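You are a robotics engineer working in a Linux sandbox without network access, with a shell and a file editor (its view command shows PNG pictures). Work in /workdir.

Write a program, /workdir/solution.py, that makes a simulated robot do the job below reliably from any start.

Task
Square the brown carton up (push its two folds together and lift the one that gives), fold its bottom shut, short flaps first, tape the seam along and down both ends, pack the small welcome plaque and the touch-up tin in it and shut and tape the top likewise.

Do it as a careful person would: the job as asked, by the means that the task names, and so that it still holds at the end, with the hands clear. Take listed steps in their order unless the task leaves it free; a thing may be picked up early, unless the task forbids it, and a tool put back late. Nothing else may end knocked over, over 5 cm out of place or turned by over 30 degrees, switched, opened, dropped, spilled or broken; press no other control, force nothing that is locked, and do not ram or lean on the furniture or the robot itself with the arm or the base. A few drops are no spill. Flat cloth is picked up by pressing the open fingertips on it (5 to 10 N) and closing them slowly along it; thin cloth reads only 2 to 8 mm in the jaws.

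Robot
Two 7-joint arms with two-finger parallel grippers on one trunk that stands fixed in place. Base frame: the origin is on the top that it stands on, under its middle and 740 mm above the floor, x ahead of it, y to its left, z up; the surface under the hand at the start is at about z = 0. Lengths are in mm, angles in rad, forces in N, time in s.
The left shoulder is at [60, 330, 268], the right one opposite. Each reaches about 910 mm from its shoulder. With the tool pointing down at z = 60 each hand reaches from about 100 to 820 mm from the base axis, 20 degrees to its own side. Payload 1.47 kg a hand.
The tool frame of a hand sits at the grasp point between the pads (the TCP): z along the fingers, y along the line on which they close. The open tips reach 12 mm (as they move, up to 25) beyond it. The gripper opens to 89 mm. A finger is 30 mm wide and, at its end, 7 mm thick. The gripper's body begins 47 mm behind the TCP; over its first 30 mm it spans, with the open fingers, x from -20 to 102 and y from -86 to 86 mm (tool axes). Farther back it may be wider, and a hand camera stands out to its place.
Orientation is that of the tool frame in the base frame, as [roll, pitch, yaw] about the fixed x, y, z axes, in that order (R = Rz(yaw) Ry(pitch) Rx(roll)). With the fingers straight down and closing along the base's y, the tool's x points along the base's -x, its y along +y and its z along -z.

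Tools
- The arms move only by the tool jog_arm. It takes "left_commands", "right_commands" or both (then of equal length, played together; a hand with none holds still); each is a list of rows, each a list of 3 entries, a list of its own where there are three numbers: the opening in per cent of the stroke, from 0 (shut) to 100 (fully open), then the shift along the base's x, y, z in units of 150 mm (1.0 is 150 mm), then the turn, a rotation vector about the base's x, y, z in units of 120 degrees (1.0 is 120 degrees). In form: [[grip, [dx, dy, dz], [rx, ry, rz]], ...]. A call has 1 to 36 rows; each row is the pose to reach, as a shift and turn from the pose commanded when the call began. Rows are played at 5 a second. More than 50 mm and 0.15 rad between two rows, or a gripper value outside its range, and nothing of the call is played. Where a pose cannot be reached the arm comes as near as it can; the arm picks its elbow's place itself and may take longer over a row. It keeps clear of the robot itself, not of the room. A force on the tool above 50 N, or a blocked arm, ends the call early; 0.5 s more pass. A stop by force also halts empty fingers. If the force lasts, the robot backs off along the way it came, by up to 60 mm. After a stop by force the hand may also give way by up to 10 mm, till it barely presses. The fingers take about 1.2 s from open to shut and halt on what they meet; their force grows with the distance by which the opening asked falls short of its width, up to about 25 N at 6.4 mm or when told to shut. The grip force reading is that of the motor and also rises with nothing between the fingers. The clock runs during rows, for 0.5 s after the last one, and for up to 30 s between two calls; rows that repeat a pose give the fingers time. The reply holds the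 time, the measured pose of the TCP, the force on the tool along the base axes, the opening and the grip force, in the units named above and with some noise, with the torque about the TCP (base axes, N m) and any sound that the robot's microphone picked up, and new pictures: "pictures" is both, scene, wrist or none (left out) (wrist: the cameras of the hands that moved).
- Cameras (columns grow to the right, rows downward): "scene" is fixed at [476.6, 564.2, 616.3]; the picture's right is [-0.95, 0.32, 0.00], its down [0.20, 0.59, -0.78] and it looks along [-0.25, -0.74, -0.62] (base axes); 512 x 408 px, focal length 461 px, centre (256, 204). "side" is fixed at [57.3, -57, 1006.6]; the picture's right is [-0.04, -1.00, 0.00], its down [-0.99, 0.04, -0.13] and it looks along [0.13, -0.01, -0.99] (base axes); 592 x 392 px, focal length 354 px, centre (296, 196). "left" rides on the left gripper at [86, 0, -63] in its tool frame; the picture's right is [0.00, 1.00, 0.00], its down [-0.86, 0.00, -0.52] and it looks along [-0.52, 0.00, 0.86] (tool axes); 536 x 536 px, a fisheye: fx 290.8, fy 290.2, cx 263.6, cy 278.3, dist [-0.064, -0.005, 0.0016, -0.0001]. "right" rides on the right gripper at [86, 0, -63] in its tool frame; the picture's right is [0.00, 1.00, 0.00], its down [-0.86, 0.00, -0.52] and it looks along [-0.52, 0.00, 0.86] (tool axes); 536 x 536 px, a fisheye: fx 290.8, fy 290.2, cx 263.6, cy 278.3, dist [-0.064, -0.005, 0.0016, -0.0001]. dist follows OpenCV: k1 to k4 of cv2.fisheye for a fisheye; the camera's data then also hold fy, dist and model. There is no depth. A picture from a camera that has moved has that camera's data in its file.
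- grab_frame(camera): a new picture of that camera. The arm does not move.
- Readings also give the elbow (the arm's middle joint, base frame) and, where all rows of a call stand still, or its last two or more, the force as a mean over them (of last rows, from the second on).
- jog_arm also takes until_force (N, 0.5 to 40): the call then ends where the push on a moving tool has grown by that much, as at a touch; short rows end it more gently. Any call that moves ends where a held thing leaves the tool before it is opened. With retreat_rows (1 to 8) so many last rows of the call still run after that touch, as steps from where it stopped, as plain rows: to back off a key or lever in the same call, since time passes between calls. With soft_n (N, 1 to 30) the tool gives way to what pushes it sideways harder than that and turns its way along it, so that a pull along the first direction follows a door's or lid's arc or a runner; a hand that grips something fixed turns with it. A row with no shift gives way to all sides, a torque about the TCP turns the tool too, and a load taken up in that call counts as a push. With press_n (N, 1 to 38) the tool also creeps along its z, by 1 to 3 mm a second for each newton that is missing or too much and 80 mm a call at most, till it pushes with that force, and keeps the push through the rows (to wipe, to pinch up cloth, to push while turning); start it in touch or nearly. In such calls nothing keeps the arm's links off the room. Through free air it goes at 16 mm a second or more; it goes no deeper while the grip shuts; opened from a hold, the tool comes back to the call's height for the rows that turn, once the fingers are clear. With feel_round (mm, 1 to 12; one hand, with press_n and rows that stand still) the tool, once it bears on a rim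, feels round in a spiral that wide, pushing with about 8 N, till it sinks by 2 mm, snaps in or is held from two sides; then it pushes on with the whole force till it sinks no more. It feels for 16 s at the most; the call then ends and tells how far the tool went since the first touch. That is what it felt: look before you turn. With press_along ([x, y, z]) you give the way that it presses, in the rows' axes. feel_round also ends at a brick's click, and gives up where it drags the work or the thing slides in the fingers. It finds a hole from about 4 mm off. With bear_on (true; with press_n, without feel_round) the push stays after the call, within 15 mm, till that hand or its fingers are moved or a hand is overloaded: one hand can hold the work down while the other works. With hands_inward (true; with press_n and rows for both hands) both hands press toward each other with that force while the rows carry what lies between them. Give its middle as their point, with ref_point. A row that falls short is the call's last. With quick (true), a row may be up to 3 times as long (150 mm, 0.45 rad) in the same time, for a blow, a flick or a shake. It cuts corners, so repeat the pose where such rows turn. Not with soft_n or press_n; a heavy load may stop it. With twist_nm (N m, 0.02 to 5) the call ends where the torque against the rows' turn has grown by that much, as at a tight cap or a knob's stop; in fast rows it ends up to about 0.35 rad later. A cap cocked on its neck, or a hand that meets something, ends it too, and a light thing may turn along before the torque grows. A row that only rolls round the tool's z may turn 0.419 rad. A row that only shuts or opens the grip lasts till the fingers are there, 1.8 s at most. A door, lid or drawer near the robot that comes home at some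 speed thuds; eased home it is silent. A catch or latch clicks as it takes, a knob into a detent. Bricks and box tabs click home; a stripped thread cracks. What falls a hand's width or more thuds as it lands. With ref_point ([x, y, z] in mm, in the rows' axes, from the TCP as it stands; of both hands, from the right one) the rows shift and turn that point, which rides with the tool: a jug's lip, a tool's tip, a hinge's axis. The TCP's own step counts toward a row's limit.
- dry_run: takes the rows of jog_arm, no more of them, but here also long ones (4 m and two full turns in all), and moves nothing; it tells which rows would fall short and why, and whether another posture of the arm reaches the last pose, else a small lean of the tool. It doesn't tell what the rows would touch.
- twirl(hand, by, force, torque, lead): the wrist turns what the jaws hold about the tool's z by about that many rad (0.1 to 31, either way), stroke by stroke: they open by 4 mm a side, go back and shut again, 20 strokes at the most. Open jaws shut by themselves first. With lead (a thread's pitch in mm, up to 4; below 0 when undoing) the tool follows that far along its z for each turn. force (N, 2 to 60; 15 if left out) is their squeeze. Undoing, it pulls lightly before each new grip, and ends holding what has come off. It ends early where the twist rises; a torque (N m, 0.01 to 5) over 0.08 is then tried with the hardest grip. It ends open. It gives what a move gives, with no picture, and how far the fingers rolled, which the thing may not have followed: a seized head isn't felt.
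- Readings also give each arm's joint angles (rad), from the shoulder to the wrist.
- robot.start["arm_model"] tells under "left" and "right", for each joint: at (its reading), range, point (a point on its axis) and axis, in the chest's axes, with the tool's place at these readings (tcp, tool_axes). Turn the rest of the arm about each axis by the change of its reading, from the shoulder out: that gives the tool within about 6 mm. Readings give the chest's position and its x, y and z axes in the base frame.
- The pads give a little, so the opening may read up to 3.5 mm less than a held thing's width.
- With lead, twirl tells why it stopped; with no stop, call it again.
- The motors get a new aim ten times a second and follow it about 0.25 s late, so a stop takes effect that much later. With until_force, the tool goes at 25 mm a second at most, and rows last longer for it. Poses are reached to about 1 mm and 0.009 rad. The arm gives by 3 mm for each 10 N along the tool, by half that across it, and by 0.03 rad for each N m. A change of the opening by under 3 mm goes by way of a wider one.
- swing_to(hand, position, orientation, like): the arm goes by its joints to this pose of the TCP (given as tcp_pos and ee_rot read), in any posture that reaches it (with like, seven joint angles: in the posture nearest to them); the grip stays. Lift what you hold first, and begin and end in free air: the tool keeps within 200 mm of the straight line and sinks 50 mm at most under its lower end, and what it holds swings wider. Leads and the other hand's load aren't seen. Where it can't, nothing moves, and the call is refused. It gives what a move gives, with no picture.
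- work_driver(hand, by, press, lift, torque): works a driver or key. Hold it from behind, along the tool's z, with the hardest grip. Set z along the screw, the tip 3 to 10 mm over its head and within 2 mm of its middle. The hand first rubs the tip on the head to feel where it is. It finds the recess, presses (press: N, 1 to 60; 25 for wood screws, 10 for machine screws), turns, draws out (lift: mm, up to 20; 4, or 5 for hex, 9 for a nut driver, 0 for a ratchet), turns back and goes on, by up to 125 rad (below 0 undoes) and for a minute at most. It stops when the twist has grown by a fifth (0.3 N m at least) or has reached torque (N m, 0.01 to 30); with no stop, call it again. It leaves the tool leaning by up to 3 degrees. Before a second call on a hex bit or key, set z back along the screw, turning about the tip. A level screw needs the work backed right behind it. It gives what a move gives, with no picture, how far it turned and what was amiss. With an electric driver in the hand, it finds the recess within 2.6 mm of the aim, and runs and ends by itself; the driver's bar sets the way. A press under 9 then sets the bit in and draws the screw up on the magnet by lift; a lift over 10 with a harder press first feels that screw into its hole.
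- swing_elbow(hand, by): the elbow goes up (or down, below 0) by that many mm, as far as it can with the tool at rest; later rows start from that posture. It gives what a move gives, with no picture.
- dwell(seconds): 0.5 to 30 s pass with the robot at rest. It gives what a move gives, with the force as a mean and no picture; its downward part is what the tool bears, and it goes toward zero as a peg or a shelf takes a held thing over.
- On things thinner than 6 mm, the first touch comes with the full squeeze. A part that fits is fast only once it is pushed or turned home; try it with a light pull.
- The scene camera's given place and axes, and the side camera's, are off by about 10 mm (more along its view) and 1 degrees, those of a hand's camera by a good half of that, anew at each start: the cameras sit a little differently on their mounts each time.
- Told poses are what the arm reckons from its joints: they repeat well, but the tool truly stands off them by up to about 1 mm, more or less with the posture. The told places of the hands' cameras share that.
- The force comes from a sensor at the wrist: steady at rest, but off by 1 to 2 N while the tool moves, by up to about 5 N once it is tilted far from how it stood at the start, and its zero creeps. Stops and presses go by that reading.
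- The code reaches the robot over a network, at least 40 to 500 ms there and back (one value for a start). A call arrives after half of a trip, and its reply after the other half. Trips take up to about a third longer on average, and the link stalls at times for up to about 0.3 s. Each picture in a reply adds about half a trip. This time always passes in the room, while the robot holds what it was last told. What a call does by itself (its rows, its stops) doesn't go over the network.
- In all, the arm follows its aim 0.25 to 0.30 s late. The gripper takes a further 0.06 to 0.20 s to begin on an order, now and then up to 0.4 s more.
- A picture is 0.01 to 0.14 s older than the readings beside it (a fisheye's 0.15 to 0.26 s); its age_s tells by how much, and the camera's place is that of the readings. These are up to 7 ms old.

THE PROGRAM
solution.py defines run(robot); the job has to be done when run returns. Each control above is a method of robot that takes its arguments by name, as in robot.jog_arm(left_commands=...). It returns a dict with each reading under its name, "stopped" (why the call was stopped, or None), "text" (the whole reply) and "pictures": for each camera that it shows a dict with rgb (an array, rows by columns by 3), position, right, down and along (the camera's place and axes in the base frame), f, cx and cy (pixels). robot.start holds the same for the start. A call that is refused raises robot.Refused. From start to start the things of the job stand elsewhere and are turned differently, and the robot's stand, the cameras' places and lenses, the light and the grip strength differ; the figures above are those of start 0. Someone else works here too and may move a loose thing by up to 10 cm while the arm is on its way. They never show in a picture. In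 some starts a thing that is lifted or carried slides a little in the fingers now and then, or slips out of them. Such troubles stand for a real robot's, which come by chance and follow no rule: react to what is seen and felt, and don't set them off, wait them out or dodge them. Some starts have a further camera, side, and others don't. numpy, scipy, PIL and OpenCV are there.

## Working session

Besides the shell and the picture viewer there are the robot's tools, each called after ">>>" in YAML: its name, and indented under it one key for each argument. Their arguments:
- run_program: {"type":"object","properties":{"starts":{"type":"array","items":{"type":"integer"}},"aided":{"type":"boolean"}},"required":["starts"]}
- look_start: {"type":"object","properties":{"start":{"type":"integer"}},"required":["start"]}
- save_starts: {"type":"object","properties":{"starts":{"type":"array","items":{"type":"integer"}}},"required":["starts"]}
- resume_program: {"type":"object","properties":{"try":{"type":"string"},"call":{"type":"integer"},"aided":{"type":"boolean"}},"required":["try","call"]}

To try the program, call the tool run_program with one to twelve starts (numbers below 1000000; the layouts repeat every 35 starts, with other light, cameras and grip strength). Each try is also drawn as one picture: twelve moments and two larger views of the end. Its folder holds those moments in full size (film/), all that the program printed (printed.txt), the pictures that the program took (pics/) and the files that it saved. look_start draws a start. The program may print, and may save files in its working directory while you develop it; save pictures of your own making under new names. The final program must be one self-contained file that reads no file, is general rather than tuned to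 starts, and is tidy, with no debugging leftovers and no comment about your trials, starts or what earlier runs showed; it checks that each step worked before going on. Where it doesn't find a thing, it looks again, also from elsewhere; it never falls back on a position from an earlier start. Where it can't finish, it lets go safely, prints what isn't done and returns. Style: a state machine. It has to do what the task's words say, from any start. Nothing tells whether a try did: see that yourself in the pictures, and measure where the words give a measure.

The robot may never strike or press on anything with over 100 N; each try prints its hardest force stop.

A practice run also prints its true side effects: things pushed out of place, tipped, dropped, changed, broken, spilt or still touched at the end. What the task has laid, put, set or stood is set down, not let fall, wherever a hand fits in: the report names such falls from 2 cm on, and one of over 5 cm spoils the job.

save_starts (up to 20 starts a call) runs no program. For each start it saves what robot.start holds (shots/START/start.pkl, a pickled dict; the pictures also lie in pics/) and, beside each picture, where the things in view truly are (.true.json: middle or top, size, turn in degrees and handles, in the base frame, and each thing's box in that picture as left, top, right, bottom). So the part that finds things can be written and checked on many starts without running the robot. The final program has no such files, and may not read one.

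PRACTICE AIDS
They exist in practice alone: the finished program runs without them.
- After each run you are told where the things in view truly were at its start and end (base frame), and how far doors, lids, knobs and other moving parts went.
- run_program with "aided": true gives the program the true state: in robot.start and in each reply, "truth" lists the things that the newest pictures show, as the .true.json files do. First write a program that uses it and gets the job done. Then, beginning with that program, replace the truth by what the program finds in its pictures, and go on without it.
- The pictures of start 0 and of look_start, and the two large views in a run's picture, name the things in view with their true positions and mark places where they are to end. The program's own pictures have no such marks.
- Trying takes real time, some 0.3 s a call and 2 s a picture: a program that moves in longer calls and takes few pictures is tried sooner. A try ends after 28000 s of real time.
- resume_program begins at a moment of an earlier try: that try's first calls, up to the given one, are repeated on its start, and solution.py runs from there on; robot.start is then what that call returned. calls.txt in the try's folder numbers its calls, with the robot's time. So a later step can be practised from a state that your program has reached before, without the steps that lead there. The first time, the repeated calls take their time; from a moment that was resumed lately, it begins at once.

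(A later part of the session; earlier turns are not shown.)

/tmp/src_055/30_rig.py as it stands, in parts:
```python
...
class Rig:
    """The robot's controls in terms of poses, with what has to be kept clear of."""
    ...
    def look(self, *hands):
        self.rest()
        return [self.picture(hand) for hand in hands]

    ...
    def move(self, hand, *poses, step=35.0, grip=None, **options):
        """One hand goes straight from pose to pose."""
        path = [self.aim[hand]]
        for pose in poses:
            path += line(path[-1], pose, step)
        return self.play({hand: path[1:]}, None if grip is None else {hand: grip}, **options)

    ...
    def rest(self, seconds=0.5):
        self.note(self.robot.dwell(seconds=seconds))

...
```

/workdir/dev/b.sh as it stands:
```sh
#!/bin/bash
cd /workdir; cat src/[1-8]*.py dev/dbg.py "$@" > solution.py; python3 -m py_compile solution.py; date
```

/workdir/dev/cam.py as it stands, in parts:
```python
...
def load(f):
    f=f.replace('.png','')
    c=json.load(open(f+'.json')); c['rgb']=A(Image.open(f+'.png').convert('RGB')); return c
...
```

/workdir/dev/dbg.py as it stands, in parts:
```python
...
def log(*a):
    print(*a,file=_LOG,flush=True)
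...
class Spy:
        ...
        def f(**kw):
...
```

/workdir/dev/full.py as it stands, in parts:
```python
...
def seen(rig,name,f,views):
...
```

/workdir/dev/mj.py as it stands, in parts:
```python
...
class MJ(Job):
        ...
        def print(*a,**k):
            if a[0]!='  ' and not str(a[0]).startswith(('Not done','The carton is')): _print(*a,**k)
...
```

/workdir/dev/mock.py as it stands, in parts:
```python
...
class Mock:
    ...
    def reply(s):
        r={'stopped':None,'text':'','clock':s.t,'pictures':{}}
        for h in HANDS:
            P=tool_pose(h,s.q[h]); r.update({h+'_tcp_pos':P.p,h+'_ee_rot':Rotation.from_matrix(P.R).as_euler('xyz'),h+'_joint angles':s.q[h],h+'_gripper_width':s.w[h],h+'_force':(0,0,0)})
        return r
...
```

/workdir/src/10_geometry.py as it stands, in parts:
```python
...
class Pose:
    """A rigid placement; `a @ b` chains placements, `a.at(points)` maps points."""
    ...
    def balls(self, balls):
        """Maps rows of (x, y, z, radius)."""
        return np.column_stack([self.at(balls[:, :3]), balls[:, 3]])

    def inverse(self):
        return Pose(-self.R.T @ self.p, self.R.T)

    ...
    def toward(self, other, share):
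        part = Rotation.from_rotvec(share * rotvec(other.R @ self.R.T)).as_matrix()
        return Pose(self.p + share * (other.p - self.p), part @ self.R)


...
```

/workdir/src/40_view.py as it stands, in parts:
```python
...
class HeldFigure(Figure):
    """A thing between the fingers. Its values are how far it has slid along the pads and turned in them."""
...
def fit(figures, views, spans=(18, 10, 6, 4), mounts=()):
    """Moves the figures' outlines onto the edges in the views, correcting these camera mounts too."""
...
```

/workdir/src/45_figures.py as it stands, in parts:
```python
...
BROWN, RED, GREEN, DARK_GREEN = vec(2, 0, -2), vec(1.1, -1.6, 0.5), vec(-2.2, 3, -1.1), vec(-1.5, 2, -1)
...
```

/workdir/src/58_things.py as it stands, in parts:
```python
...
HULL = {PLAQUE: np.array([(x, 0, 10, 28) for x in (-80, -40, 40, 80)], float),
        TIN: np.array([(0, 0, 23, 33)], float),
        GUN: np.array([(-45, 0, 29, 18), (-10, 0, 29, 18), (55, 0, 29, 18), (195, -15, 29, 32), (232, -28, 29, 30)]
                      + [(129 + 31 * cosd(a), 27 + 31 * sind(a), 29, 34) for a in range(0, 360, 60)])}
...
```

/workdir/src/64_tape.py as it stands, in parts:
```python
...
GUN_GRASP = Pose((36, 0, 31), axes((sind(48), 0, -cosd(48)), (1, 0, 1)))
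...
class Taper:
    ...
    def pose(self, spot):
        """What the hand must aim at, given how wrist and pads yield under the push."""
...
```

>>> resume_program:
  try: "065_start1090"
  call: 459
  aided: true

```text
start 1090: the program ran to its end; ended at 1036 s after 6 calls; force stops 0; side effects: tape gun is still touched; picture: runs/066_start1090/film.png
truly, at the start (base frame, mm): brown carton middle [148.0, -137.0, 2.0], turned -90.0 degrees; small welcome plaque middle [69.0, 184.0, 10.0], turned -168.0 degrees; brown carton inside top [103.0, -137.0, 89.0], turned -90.0 degrees; touch-up tin middle [134.0, 91.0, 23.0], turned 104.0 degrees; carton leaflet middle [488.0, -222.0, 133.0], turned -90.0 degrees; brown carton back top flap middle [242.0, -307.0, 12.0], turned to 0.0 degrees (shut 90.0, open 0.0); brown carton left top flap middle [238.0, -102.0, 9.0], turned to 0.0 degrees (shut 90.0, open 0.0); brown carton front top flap middle [242.0, -137.0, 2.0], turned to 0.0 degrees (shut 90.0, open 0.0); red tape gun middle [168.0, -582.0, 29.0], turned 0.0 degrees; brown carton back wall middle [148.0, -307.0, 12.0], turned to 178.0 degrees (shut 90.0, open 0.0); brown carton left wall middle [148.0, -102.0, 9.0], turned to 2.0 degrees (shut 90.0, open 0.0); brown carton back bottom flap middle [54.0, -307.0, 12.0], turned to 0.0 degrees (shut 90.0, open 0.0)
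truly, at the end (base frame, mm): brown carton middle [292.0, -40.0, 52.0], turned -92.0 degrees; small welcome plaque middle [151.0, -26.0, 17.0], turned -93.0 degrees; brown carton inside top [206.0, -36.0, 8.0], turned -92.0 degrees; touch-up tin middle [210.0, -46.0, 27.0], turned 101.0 degrees; red tape gun middle [169.0, -589.0, 29.0], turned 1.0 degrees; brown carton back top flap middle [162.0, -35.0, 103.0], turned to 90.2 degrees (shut 90.0, open 0.0); brown carton left top flap middle [208.0, 42.0, 99.0], turned to 89.9 degrees (shut 90.0, open 0.0); brown carton front top flap middle [249.0, -38.0, 103.0], turned to 89.9 degrees (shut 90.0, open 0.0); brown carton back wall middle [119.0, -33.0, 52.0], turned to 90.0 degrees (shut 90.0, open 0.0); brown carton left wall middle [210.0, 85.0, 52.0], turned to 90.0 degrees (shut 90.0, open 0.0); brown carton back bottom flap middle [162.0, -35.0, 2.0], turned to 90.0 degrees (shut 90.0, open 0.0); brown carton left bottom flap middle [208.0, 42.0, 5.0], turned to 89.8 degrees (shut 90.0, open 0.0); brown carton right wall middle [201.0, -158.0, 52.0], turned to 90.0 degrees (shut 90.0, open 0.0); brown carton front bottom flap middle [249.0, -38.0, 2.0], turned to 90.0 degrees (shut 90.0, open 0.0); lid middle [20.0, -940.0, -97.0], turned -172.0 degrees; primer tin middle [20.0, -940.0, -157.0], turned -172.0 degrees
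truly, parts that move: brown carton back top flap turns from 90 (shut) to 0 (open) degrees: 0 at the start, 0 to 90.3 on the way, 90.2 at the end; brown carton left top flap turns from 90 (shut) to 0 (open) degrees: 0 at the start, 0 to 136.3 on the way, 89.9 at the end; brown carton front top flap turns from 90 (shut) to 0 (open) degrees: 0 at the start, -0.2 to 90.3 on the way, 89.9 at the end; brown carton back wall turns from 90 (shut) to 0 (open) degrees: 178 at the start, 71 to 178 on the way, 90 at the end; brown carton left wall turns from 90 (shut) to 0 (open) degrees: 2 at the start, 2 to 109 on the way, 90 at the end; brown carton back bottom flap turns from 90 (shut) to 0 (open) degrees: 0 at the start, -2.1 to 90.3 on the way, 90 at the end; brown carton left bottom flap turns from 90 (shut) to 0 (open) degrees: 0 at the start, 0 to 142.8 on the way, 89.8 at the end; brown carton front bottom flap turns from 90 (shut) to 0 (open) degrees: 0 at the start, -1.5 to 90.3 on the way, 90 at the end
```

```bash
cd /workdir && grep -v '^left_\|^chest\|^truth' runs/066_start1090/log.txt | sed 's/W=90.*y-2//' | cut -c1-200 | head -24; python3 - <<'E'
import cv2,glob,numpy as np,json
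ims=[]
for s in (1090,1091):
    fs=sorted(glob.glob(f'/workdir/runs/065_start{s}/pics/*_right.png')); ns=[int(f.split('/')[-1][:3]) for f in fs]
    solo=[f for f,n in zip(fs,ns) if not glob.glob(f'/workdir/runs/065_start{s}/pics/{n-1:03d}_left.png')]
    print([f[-13:-10] for f in solo])
    ims.append([cv2.resize(cv2.imread(f),None,fx=.5,fy=.5) for f in solo[-6:-1]])
ims[0][1]=cv2.resize(cv2.imread(sorted(glob.glob('/workdir/runs/066_start1090/see_*'))[0]),None,fx=.5,fy=.5)
cv2.imwrite('/tmp/a.png',np.vstack([np.hstack(r) for r in ims]))
E
```

```text
1 dwell 1027.9 L[135,7,211] F[1.4,-0.1,0.2] w0 R[111,-597,131] F[-1.2,-0.4,0.9] w0   ## [1.667, -0.895, -0.127, 3.016, -1.147, 0.67, -1.597] [-0.646, -1.648, -1.553, 2.763, -0.845, 1.232, -1.126] [0.0
2 grab_frame right 
SEE hub [-19. -15. -18.] match 0.41/80 1 
[ 110.8 -597.2  130.6] [[ 0.67 -0.    0.74]
 [-0.   -1.   -0.  ]
 [ 0.74 -0.   -0.67]]
3 jog_a 1029.6 R[111,-597,131] F[-1.2,-0.6,0.9] w0   !! stopped in row 1 (right hand): the held thing left the tool; the commanded pose is now the measured one ## [-0.646, -1.644, -1.553, 2.763, -0.84
4 jog_a 1033.8 R[110,-597,74] F[-1.6,-0.7,2.0] w0   !! stopped in row 17 (right hand): touch ## [-0.648, -1.614, -1.766, 2.759, -1.002, 1.15, -1.204] [0.02, -0.01, 0.06]
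clock: 1033.8
right_tcp_pos: [110.5, -597.3, 73.6]
right_ee_rot: [-3.139, -0.836, -0.003]
right_force: [-1.6, -0.7, 2.0]
right_wrist_torque: [0.02, -0.01, 0.06]
right_gripper_width: 0.0
right_grip_force: 16.0
right_joint angles: [-0.648, -1.614, -1.766, 2.759, -1.002, 1.15, -1.204]
right_elbow: [-204.0, -195.0, 245.1]
right joints allow a turn about the tool's z of: [5.585, -1.92]
stopped in row 17 (right hand): the force on the tool changed by as much as was asked; the commanded pose now lies on the row's line, as far along as the tool got
5 dwell 1035.2 L[135,7,211] F[1.4,-0.1,0.3] w0 R[111,-597,74] F[-1.4,-0.5,1.5] w0   ## [1.667, -0.895, -0.127, 3.016, -1.147, 0.67, -1.597] [-0.648, -1.614, -1.766, 2.759, -1.002, 1.15, -1.204] [0.0, 
6 grab_frame right 
['000', '221', '226', '243', '268', '456', '461', '474', '496', '542']
['000', '211', '217', '235', '259', '447', '452', '465', '487', '536']
```

View /tmp/a.png

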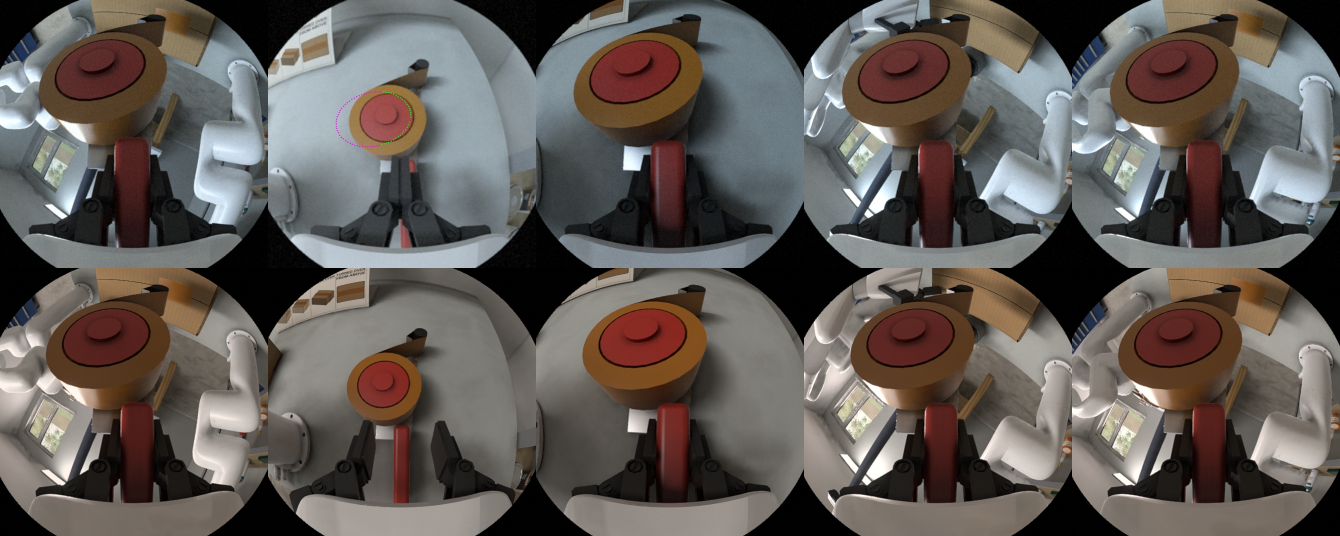

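```bash
cd /workdir && cat > /tmp/x.py <<'E'
def run(robot):
    rig=Rig(Spy(robot)); rig.grip[RIGHT]=0; rig.load[RIGHT]=GUN_GRASP.inverse().balls(HULL[GUN]); h=HeldFigure(RED,hub_parts,GUN_GRASP)
    def see():
        v,=rig.look(RIGHT); v.balls=v.balls[:0]; h.tool=rig.pose(RIGHT); fit([h],[v],(24,14,8,5,3,3,2)); seen(rig,'hub',h,[v]); log(rig.reply['right_grip_force'],rig.reply['right_gripper_width'],rig.reply['right_wrist_torque'])
    see()
    a=rig.aim[RIGHT]; b=Pose((110.8,-597.2,130.6),GUN_GRASP.R); m=Pose((200,-500,230),a.toward(b,.5).R)
    for p in (m,m.toward(b,.6),b):
        rig.move(RIGHT,p); see()
    rig.rest(3); see()
E
dev/b.sh dev/full.py /tmp/x.py
```

```text
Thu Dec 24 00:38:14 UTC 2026
```

>>> resume_program:
  try: "065_start1090"
  call: 457
  aided: true

```text
start 1090: the program ran to its end; ended at 1043 s after 14 calls; force stops 0; side effects: none; picture: runs/067_start1090/film.png
truly, at the start (base frame, mm): brown carton middle [148.0, -137.0, 2.0], turned -90.0 degrees; small welcome plaque middle [69.0, 184.0, 10.0], turned -168.0 degrees; brown carton inside top [103.0, -137.0, 89.0], turned -90.0 degrees; touch-up tin middle [134.0, 91.0, 23.0], turned 104.0 degrees; carton leaflet middle [488.0, -222.0, 133.0], turned -90.0 degrees; brown carton back top flap middle [242.0, -307.0, 12.0], turned to 0.0 degrees (shut 90.0, open 0.0); brown carton left top flap middle [238.0, -102.0, 9.0], turned to 0.0 degrees (shut 90.0, open 0.0); brown carton front top flap middle [242.0, -137.0, 2.0], turned to 0.0 degrees (shut 90.0, open 0.0); red tape gun middle [168.0, -582.0, 29.0], turned 0.0 degrees; brown carton back wall middle [148.0, -307.0, 12.0], turned to 178.0 degrees (shut 90.0, open 0.0); brown carton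 left wall middle [148.0, -102.0, 9.0], turned to 2.0 degrees (shut 90.0, open 0.0); brown carton back bottom flap middle [54.0, -307.0, 12.0], turned to 0.0 degrees (shut 90.0, open 0.0)
truly, at the end (base frame, mm): brown carton middle [292.0, -40.0, 52.0], turned -92.0 degrees; small welcome plaque middle [151.0, -26.0, 17.0], turned -93.0 degrees; brown carton inside top [206.0, -36.0, 8.0], turned -92.0 degrees; touch-up tin middle [210.0, -46.0, 27.0], turned 101.0 degrees; brown carton back top flap middle [162.0, -35.0, 103.0], turned to 90.2 degrees (shut 90.0, open 0.0); red tape gun middle [153.0, -637.0, 29.0], turned 7.0 degrees; brown carton left top flap middle [208.0, 42.0, 99.0], turned to 89.9 degrees (shut 90.0, open 0.0); brown carton front top flap middle [249.0, -38.0, 103.0], turned to 89.9 degrees (shut 90.0, open 0.0); brown carton back wall middle [119.0, -33.0, 52.0], turned to 90.0 degrees (shut 90.0, open 0.0); brown carton left wall middle [210.0, 85.0, 52.0], turned to 90.0 degrees (shut 90.0, open 0.0); brown carton back bottom flap middle [162.0, -35.0, 2.0], turned to 90.0 degrees (shut 90.0, open 0.0); brown carton left bottom flap middle [208.0, 42.0, 5.0], turned to 89.8 degrees (shut 90.0, open 0.0); brown carton right wall middle [201.0, -158.0, 52.0], turned to 90.0 degrees (shut 90.0, open 0.0); brown carton front bottom flap middle [249.0, -38.0, 2.0], turned to 90.0 degrees (shut 90.0, open 0.0); brown carton right bottom flap middle [203.0, -115.0, 5.0], turned to 89.8 degrees (shut 90.0, open 0.0); lid middle [20.0, -940.0, -97.0], turned -172.0 degrees
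truly, parts that move: brown carton back top flap turns from 90 (shut) to 0 (open) degrees: 0 at the start, 0 to 90.3 on the way, 90.2 at the end; brown carton left top flap turns from 90 (shut) to 0 (open) degrees: 0 at the start, 0 to 136.3 on the way, 89.9 at the end; brown carton front top flap turns from 90 (shut) to 0 (open) degrees: 0 at the start, -0.2 to 90.3 on the way, 89.9 at the end; brown carton back wall turns from 90 (shut) to 0 (open) degrees: 178 at the start, 71 to 178 on the way, 90 at the end; brown carton left wall turns from 90 (shut) to 0 (open) degrees: 2 at the start, 2 to 109 on the way, 90 at the end; brown carton back bottom flap turns from 90 (shut) to 0 (open) degrees: 0 at the start, -2.1 to 90.3 on the way, 90 at the end; brown carton left bottom flap turns from 90 (shut) to 0 (open) degrees: 0 at the start, 0 to 142.8 on the way, 89.8 at the end; brown carton front bottom flap turns from 90 (shut) to 0 (open) degrees: 0 at the start, -1.5 to 90.3 on the way, 90 at the end
```

```bash
cd /workdir && grep -v 'grab_fr' runs/067_start1090/log.txt | sed 's/W=90.*y-2//; s/ ##.*//; s/L\[[^R]*//' | cut -c1-160 | head -30; python3 - <<'E'
import cv2,glob,numpy as np
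cv2.imwrite('/tmp/a.png',np.hstack([cv2.resize(cv2.imread(f),None,fx=.5,fy=.5) for f in sorted(glob.glob('/workdir/runs/067_start1090/see_*'))]))
E
```

```text
1 dwell 1023.7 R[200,-285,330] F[-0.1,-0.1,-4.4] w22  
SEE hub [ 6. -4.  0.] match 1.00/92 1 
28.6 22.0 [-0.17, 0.01, -0.02]
3 jog_a 1027.5 R[201,-500,231] F[-0.6,-0.2,-3.9] w22  
4 dwell 1028.9 R[200,-500,230] F[-0.4,-0.3,-3.9] w22  
SEE hub [ 6. -5.  0.] match 1.00/93 1 
28.0 22.0 [-0.11, 0.15, -0.01]
6 jog_a 1031.2 R[147,-558,171] F[-0.7,-0.7,-3.0] w22  
7 dwell 1032.6 R[147,-558,171] F[-1.0,-0.6,-3.3] w22  
SEE hub [ 7. -6. -0.] match 1.00/93 1 
27.7 22.0 [-0.06, 0.22, 0.03]
9 jog_a 1034.9 R[112,-598,131] F[-1.2,-0.5,0.8] w6   !! heard: thud
10 dwell 1036.2 R[112,-598,131] F[-0.9,-0.7,0.9] w0  
SEE hub [ 7. -6. -0.] match 0.00/63 1 
16.0 0.0 [0.04, -0.02, 0.08]
12 dwell 1040.7 R[112,-598,131] F[-0.8,-0.7,0.8] w0  
13 dwell 1042.1 R[112,-598,131] F[-0.8,-0.7,0.9] w0  
SEE hub [ -4. -10. -34.] match 0.02/65 1 
16.3 0.0 [0.04, 0.0, 0.09]
```

View /tmp/a.png

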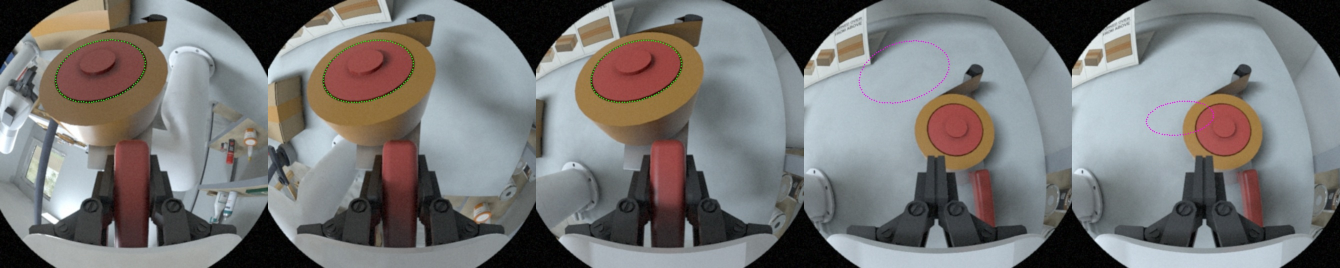

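```bash
cd /workdir && for d in runs/05[45]*; do echo -n "${d: -4}: "; grep -h 'SEE hub' $d/log.txt | sed 's/SEE hub //; s/ match.*//; s/\.//g; s/ \+/ /g; s/\[ /[/; s/-0/0/g' | tr '\n' ' '; echo; done; grep -v grab_fr runs/055_start1076/log.txt | awk '$1>=205 && $1<=226' | sed 's/W=9.*y-[0-9]//; s/L\[[^R]*//; s/## \[[^]]*\] \[[^]]*\] \[[^]]*\]/##/' | cut -c1-150
```

```text
1062: [-1 0 2] [0 -2 1] [-1 -2 1] [0 -1 2] [2 3 -3] [2 4 -3] [3 1 -3] 
1063: [-1 1 2] [0 2 -2] [0 3 -1] [0 2 -1] [0 -1 1] [-1 3 -3] [-2 3 -3] [-1 3 -3] 
1064: [1 -5 -1] [2 -5 -2] [3 -6 -2] [1 -5 -1] [3 -6 -2] [3 -5 -2] 
1065: [2 -7 -1] [2 -7 -1] [2 -8 -2] [4 -11 -2] [3 -9 -2] [3 -9 -1] 
1066: 
1067: [-3 2 3] [-4 3 3] [-4 2 3] [-3 4 3] [-3 2 3] [-3 0 3] 
1068: [1 -3 0] [1 -3 0] [1 -4 -1] [1 -3 0] [1 -1 0] [1 -2 0] 
1069: [2 -6 -1] [3 -5 -1] [2 -6 -1] [2 -6 -1] [2 -5 -1] [2 -5 -1] 
1070: [1 -3 0] [1 -3 0] [2 -3 0] [1 -3 0] [2 -3 -1] [1 -3 0] 
1071: [1 -2 1] [1 -3 1] [1 -4 0] [1 -4 0] [0 -1 1] [4 6 -4] [5 5 -4] [5 4 -5] 
1072: 
1073: [3 -9 -2] [3 -7 -2] [3 -7 -2] [2 -11 -2] [2 -7 -2] [1 -6 -1] [1 -7 -2] 
1074: [-3 4 3] [-3 1 3] [-2 0 3] [-4 4 3] [-4 2 3] [-3 1 2] 
1075: [1 -5 0] [2 -6 -1] [2 -7 -1] [1 -5 0] [1 -5 0] [2 -7 -1] 
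1076: [0 -3 1] [0 -2 1] [0 -3 1] 
1077: [2 -6 -1] [-1 -1 1] [-1 -1 1] [-1 0 2] [-1 0 2] [1 -5 0] [-2 1 2] [-2 0 2] [-2 1 2] 
1078: [2 -3 1] [3 -4 0] [3 -4 0] [2 -4 0] [3 -5 0] [2 -4 0] 
1079: [-1 -3 0] [0 -3 0] [0 -4 0] [-1 -2 0] [-1 -2 0] [-1 -4 0] 
1080: [-1 -2 1] [1 -3 0] [0 -3 0] [1 -4 -1] [0 -2 0] [1 -1 -1] [1 -1 -1] [1 -2 -1] 
1081: [0 -3 0] [0 -5 0] [0 -5 0] [0 -2 1] [0 -4 0] [0 -4 0] 
1082: [0 -1 1] [1 0 1] [1 -2 0] 
1083: [0 -3 1] [0 -4 1] [0 -5 1] [1 -4 1] [1 -5 1] [0 -5 1] 
1084: [2 -5 0] [1 -2 0] [3 0 0] [3 0 -1] [2 -7 -1] [2 -4 0] [1 -2 0] 
1101: [0 -1 1] [1 -4 0] [1 -4 0] [1 -6 -1] [1 -4 0] [1 -2 1] [1 -4 0] [1 -4 0] [1 -4 0] 
205 swing 438.0 
206 swing 440.7 
207 jog_a 445.4 
208 jog_a 446.7 
209 jog_a 448.0 
210 jog_a 449.2 
211 swing 452.4 R[207,-136,442] F[-0.9,-0.5,-5.2] w22   ## [-0.12, 0.0, -0.1]
212 dwell 453.8 
214 jog_a 460.8 R[214,176,327] F[-1.2,-0.3,-5.3] w22   ## [-0.03, -0.02, -0.01]
215 jog_a 462.7 R[214,166,328] F[-1.4,5.1,-5.4] w22   !! heard: rip ## [0.77, 0.05, -0.04]
216 jog_a 464.0 R[214,165,328] F[-0.8,5.3,-5.1] w22   ## [0.89, -0.01, -0.04]
217 jog_a 465.5 R[214,165,342] F[-0.5,4.9,-5.6] w22   !! heard: rip ## [0.95, -0.1, -0.05]
218 jog_a 466.8 R[214,163,342] F[-1.3,5.7,-5.5] w22   ## [1.17, -0.12, -0.09]
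219 jog_a 471.3 R[212,94,400] F[-2.1,0.3,2.3] w22   !! heard: rip, rip ## [-0.06, 0.1, -0.09]
220 jog_a 474.5 R[210,-6,401] F[-0.5,0.1,2.6] w22   !! heard: rip, rip ## [0.15, -0.09, -0.08]
221 jog_a 475.6 R[211,-6,401] F[-1.2,0.0,3.3] w22   ## [0.13, -0.08, -0.09]
222 jog_a 479.6 R[208,-134,391] F[-1.1,0.4,5.1] w22   !! heard: rip, rip ## [0.82, -0.1, -0.16]
223 jog_a 483.1 R[204,-235,377] F[-1.2,0.0,6.4] w22   !! heard: rip, rip ## [1.08, -0.01, -0.11]
224 jog_a 487.2 R[203,-300,333] F[-1.0,-0.8,-0.9] w0   !! heard: snap ## [0.12, 0.01, -0.17]
225 jog_a 488.2 R[203,-300,333] F[-1.2,-0.4,-1.0] w0   !! stopped in row 1 (right hand): the held thing left the tool; the commanded pose is now the m
226 jog_a 490.4 R[203,-290,333] F[-1.4,-0.2,-0.9] w0   ## [0.604, -0.648, -0.81, 2.372, 0.305, 2.056, -0.201] [0.09, -0.03, -0.15]
```

```bash
cd /workdir && sed -n '268,372p' runs/065_start1089/calls.txt | awk '{printf "%s:%d%s ", $1,$2,substr($4,1,1)}'; echo; ls runs/065_start1089/pics | grep png | awk -F_ '$1>=300 && $1<=420' | tr '\n' ' ' | sed 's/.png//g; s/_left/l/g; s/_right/r/g'; python3 - <<'E'
import cv2,glob,numpy as np
s=1089
fs=sorted(glob.glob(f'/workdir/runs/065_start{s}/pics/*_left.png')); fs=[f for f in fs if 310<int(f.split('/')[-1][:3])<420][:12]
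ims=[cv2.putText(cv2.resize(cv2.imread(f),None,fx=.55,fy=.55),f[-12:-9],(4,18),0,.6,(0,255,255),2) for f in fs]
while len(ims)%4: ims.append(ims[0]*0)
cv2.imwrite('/tmp/a.png',np.vstack([np.hstack(ims[k:k+4]) for k in range(0,len(ims),4)]))
E
```

```text
268:537g 269:539j 270:541s 271:543s 272:545s 273:547s 274:550s 275:551s 276:554s 277:556j 278:564j 279:566j 280:568j 281:570j 282:571s 283:574s 284:577s 285:579s 286:580s 287:583s 288:585s 289:588s 290:589d 291:590g 292:590g 293:592j 294:595s 295:596s 296:597d 297:598g 298:599j 299:602j 300:604j 301:607j 302:609j 303:614j 304:617s 305:619d 306:619g 307:619g 308:621d 309:621g 310:621g 311:624j 312:626s 313:628s 314:630d 315:630g 316:631j 317:634j 318:637j 319:639j 320:640j 321:646j 322:649s 323:651d 324:651g 325:651g 326:653d 327:653g 328:653g 329:656j 330:659s 331:661s 332:662d 333:662g 334:664j 335:667j 336:669j 337:671j 338:673s 339:675s 340:677s 341:678s 342:679j 343:687j 344:691j 345:692j 346:695j 347:698j 348:699s 349:708j 350:711j 351:714j 352:718s 353:720d 354:720g 355:720g 356:723j 357:724s 358:726d 359:726g 360:727j 361:731j 362:733j 363:735j 364:737s 365:739s 366:741j 367:749j 368:753j 369:755j 370:758j 371:760s 372:761d 
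309l 310r 335l 336r 341l 351l 352r 354l 355r 360l 370l 371r 373l 374r 379l 402l 403r 407l 
```

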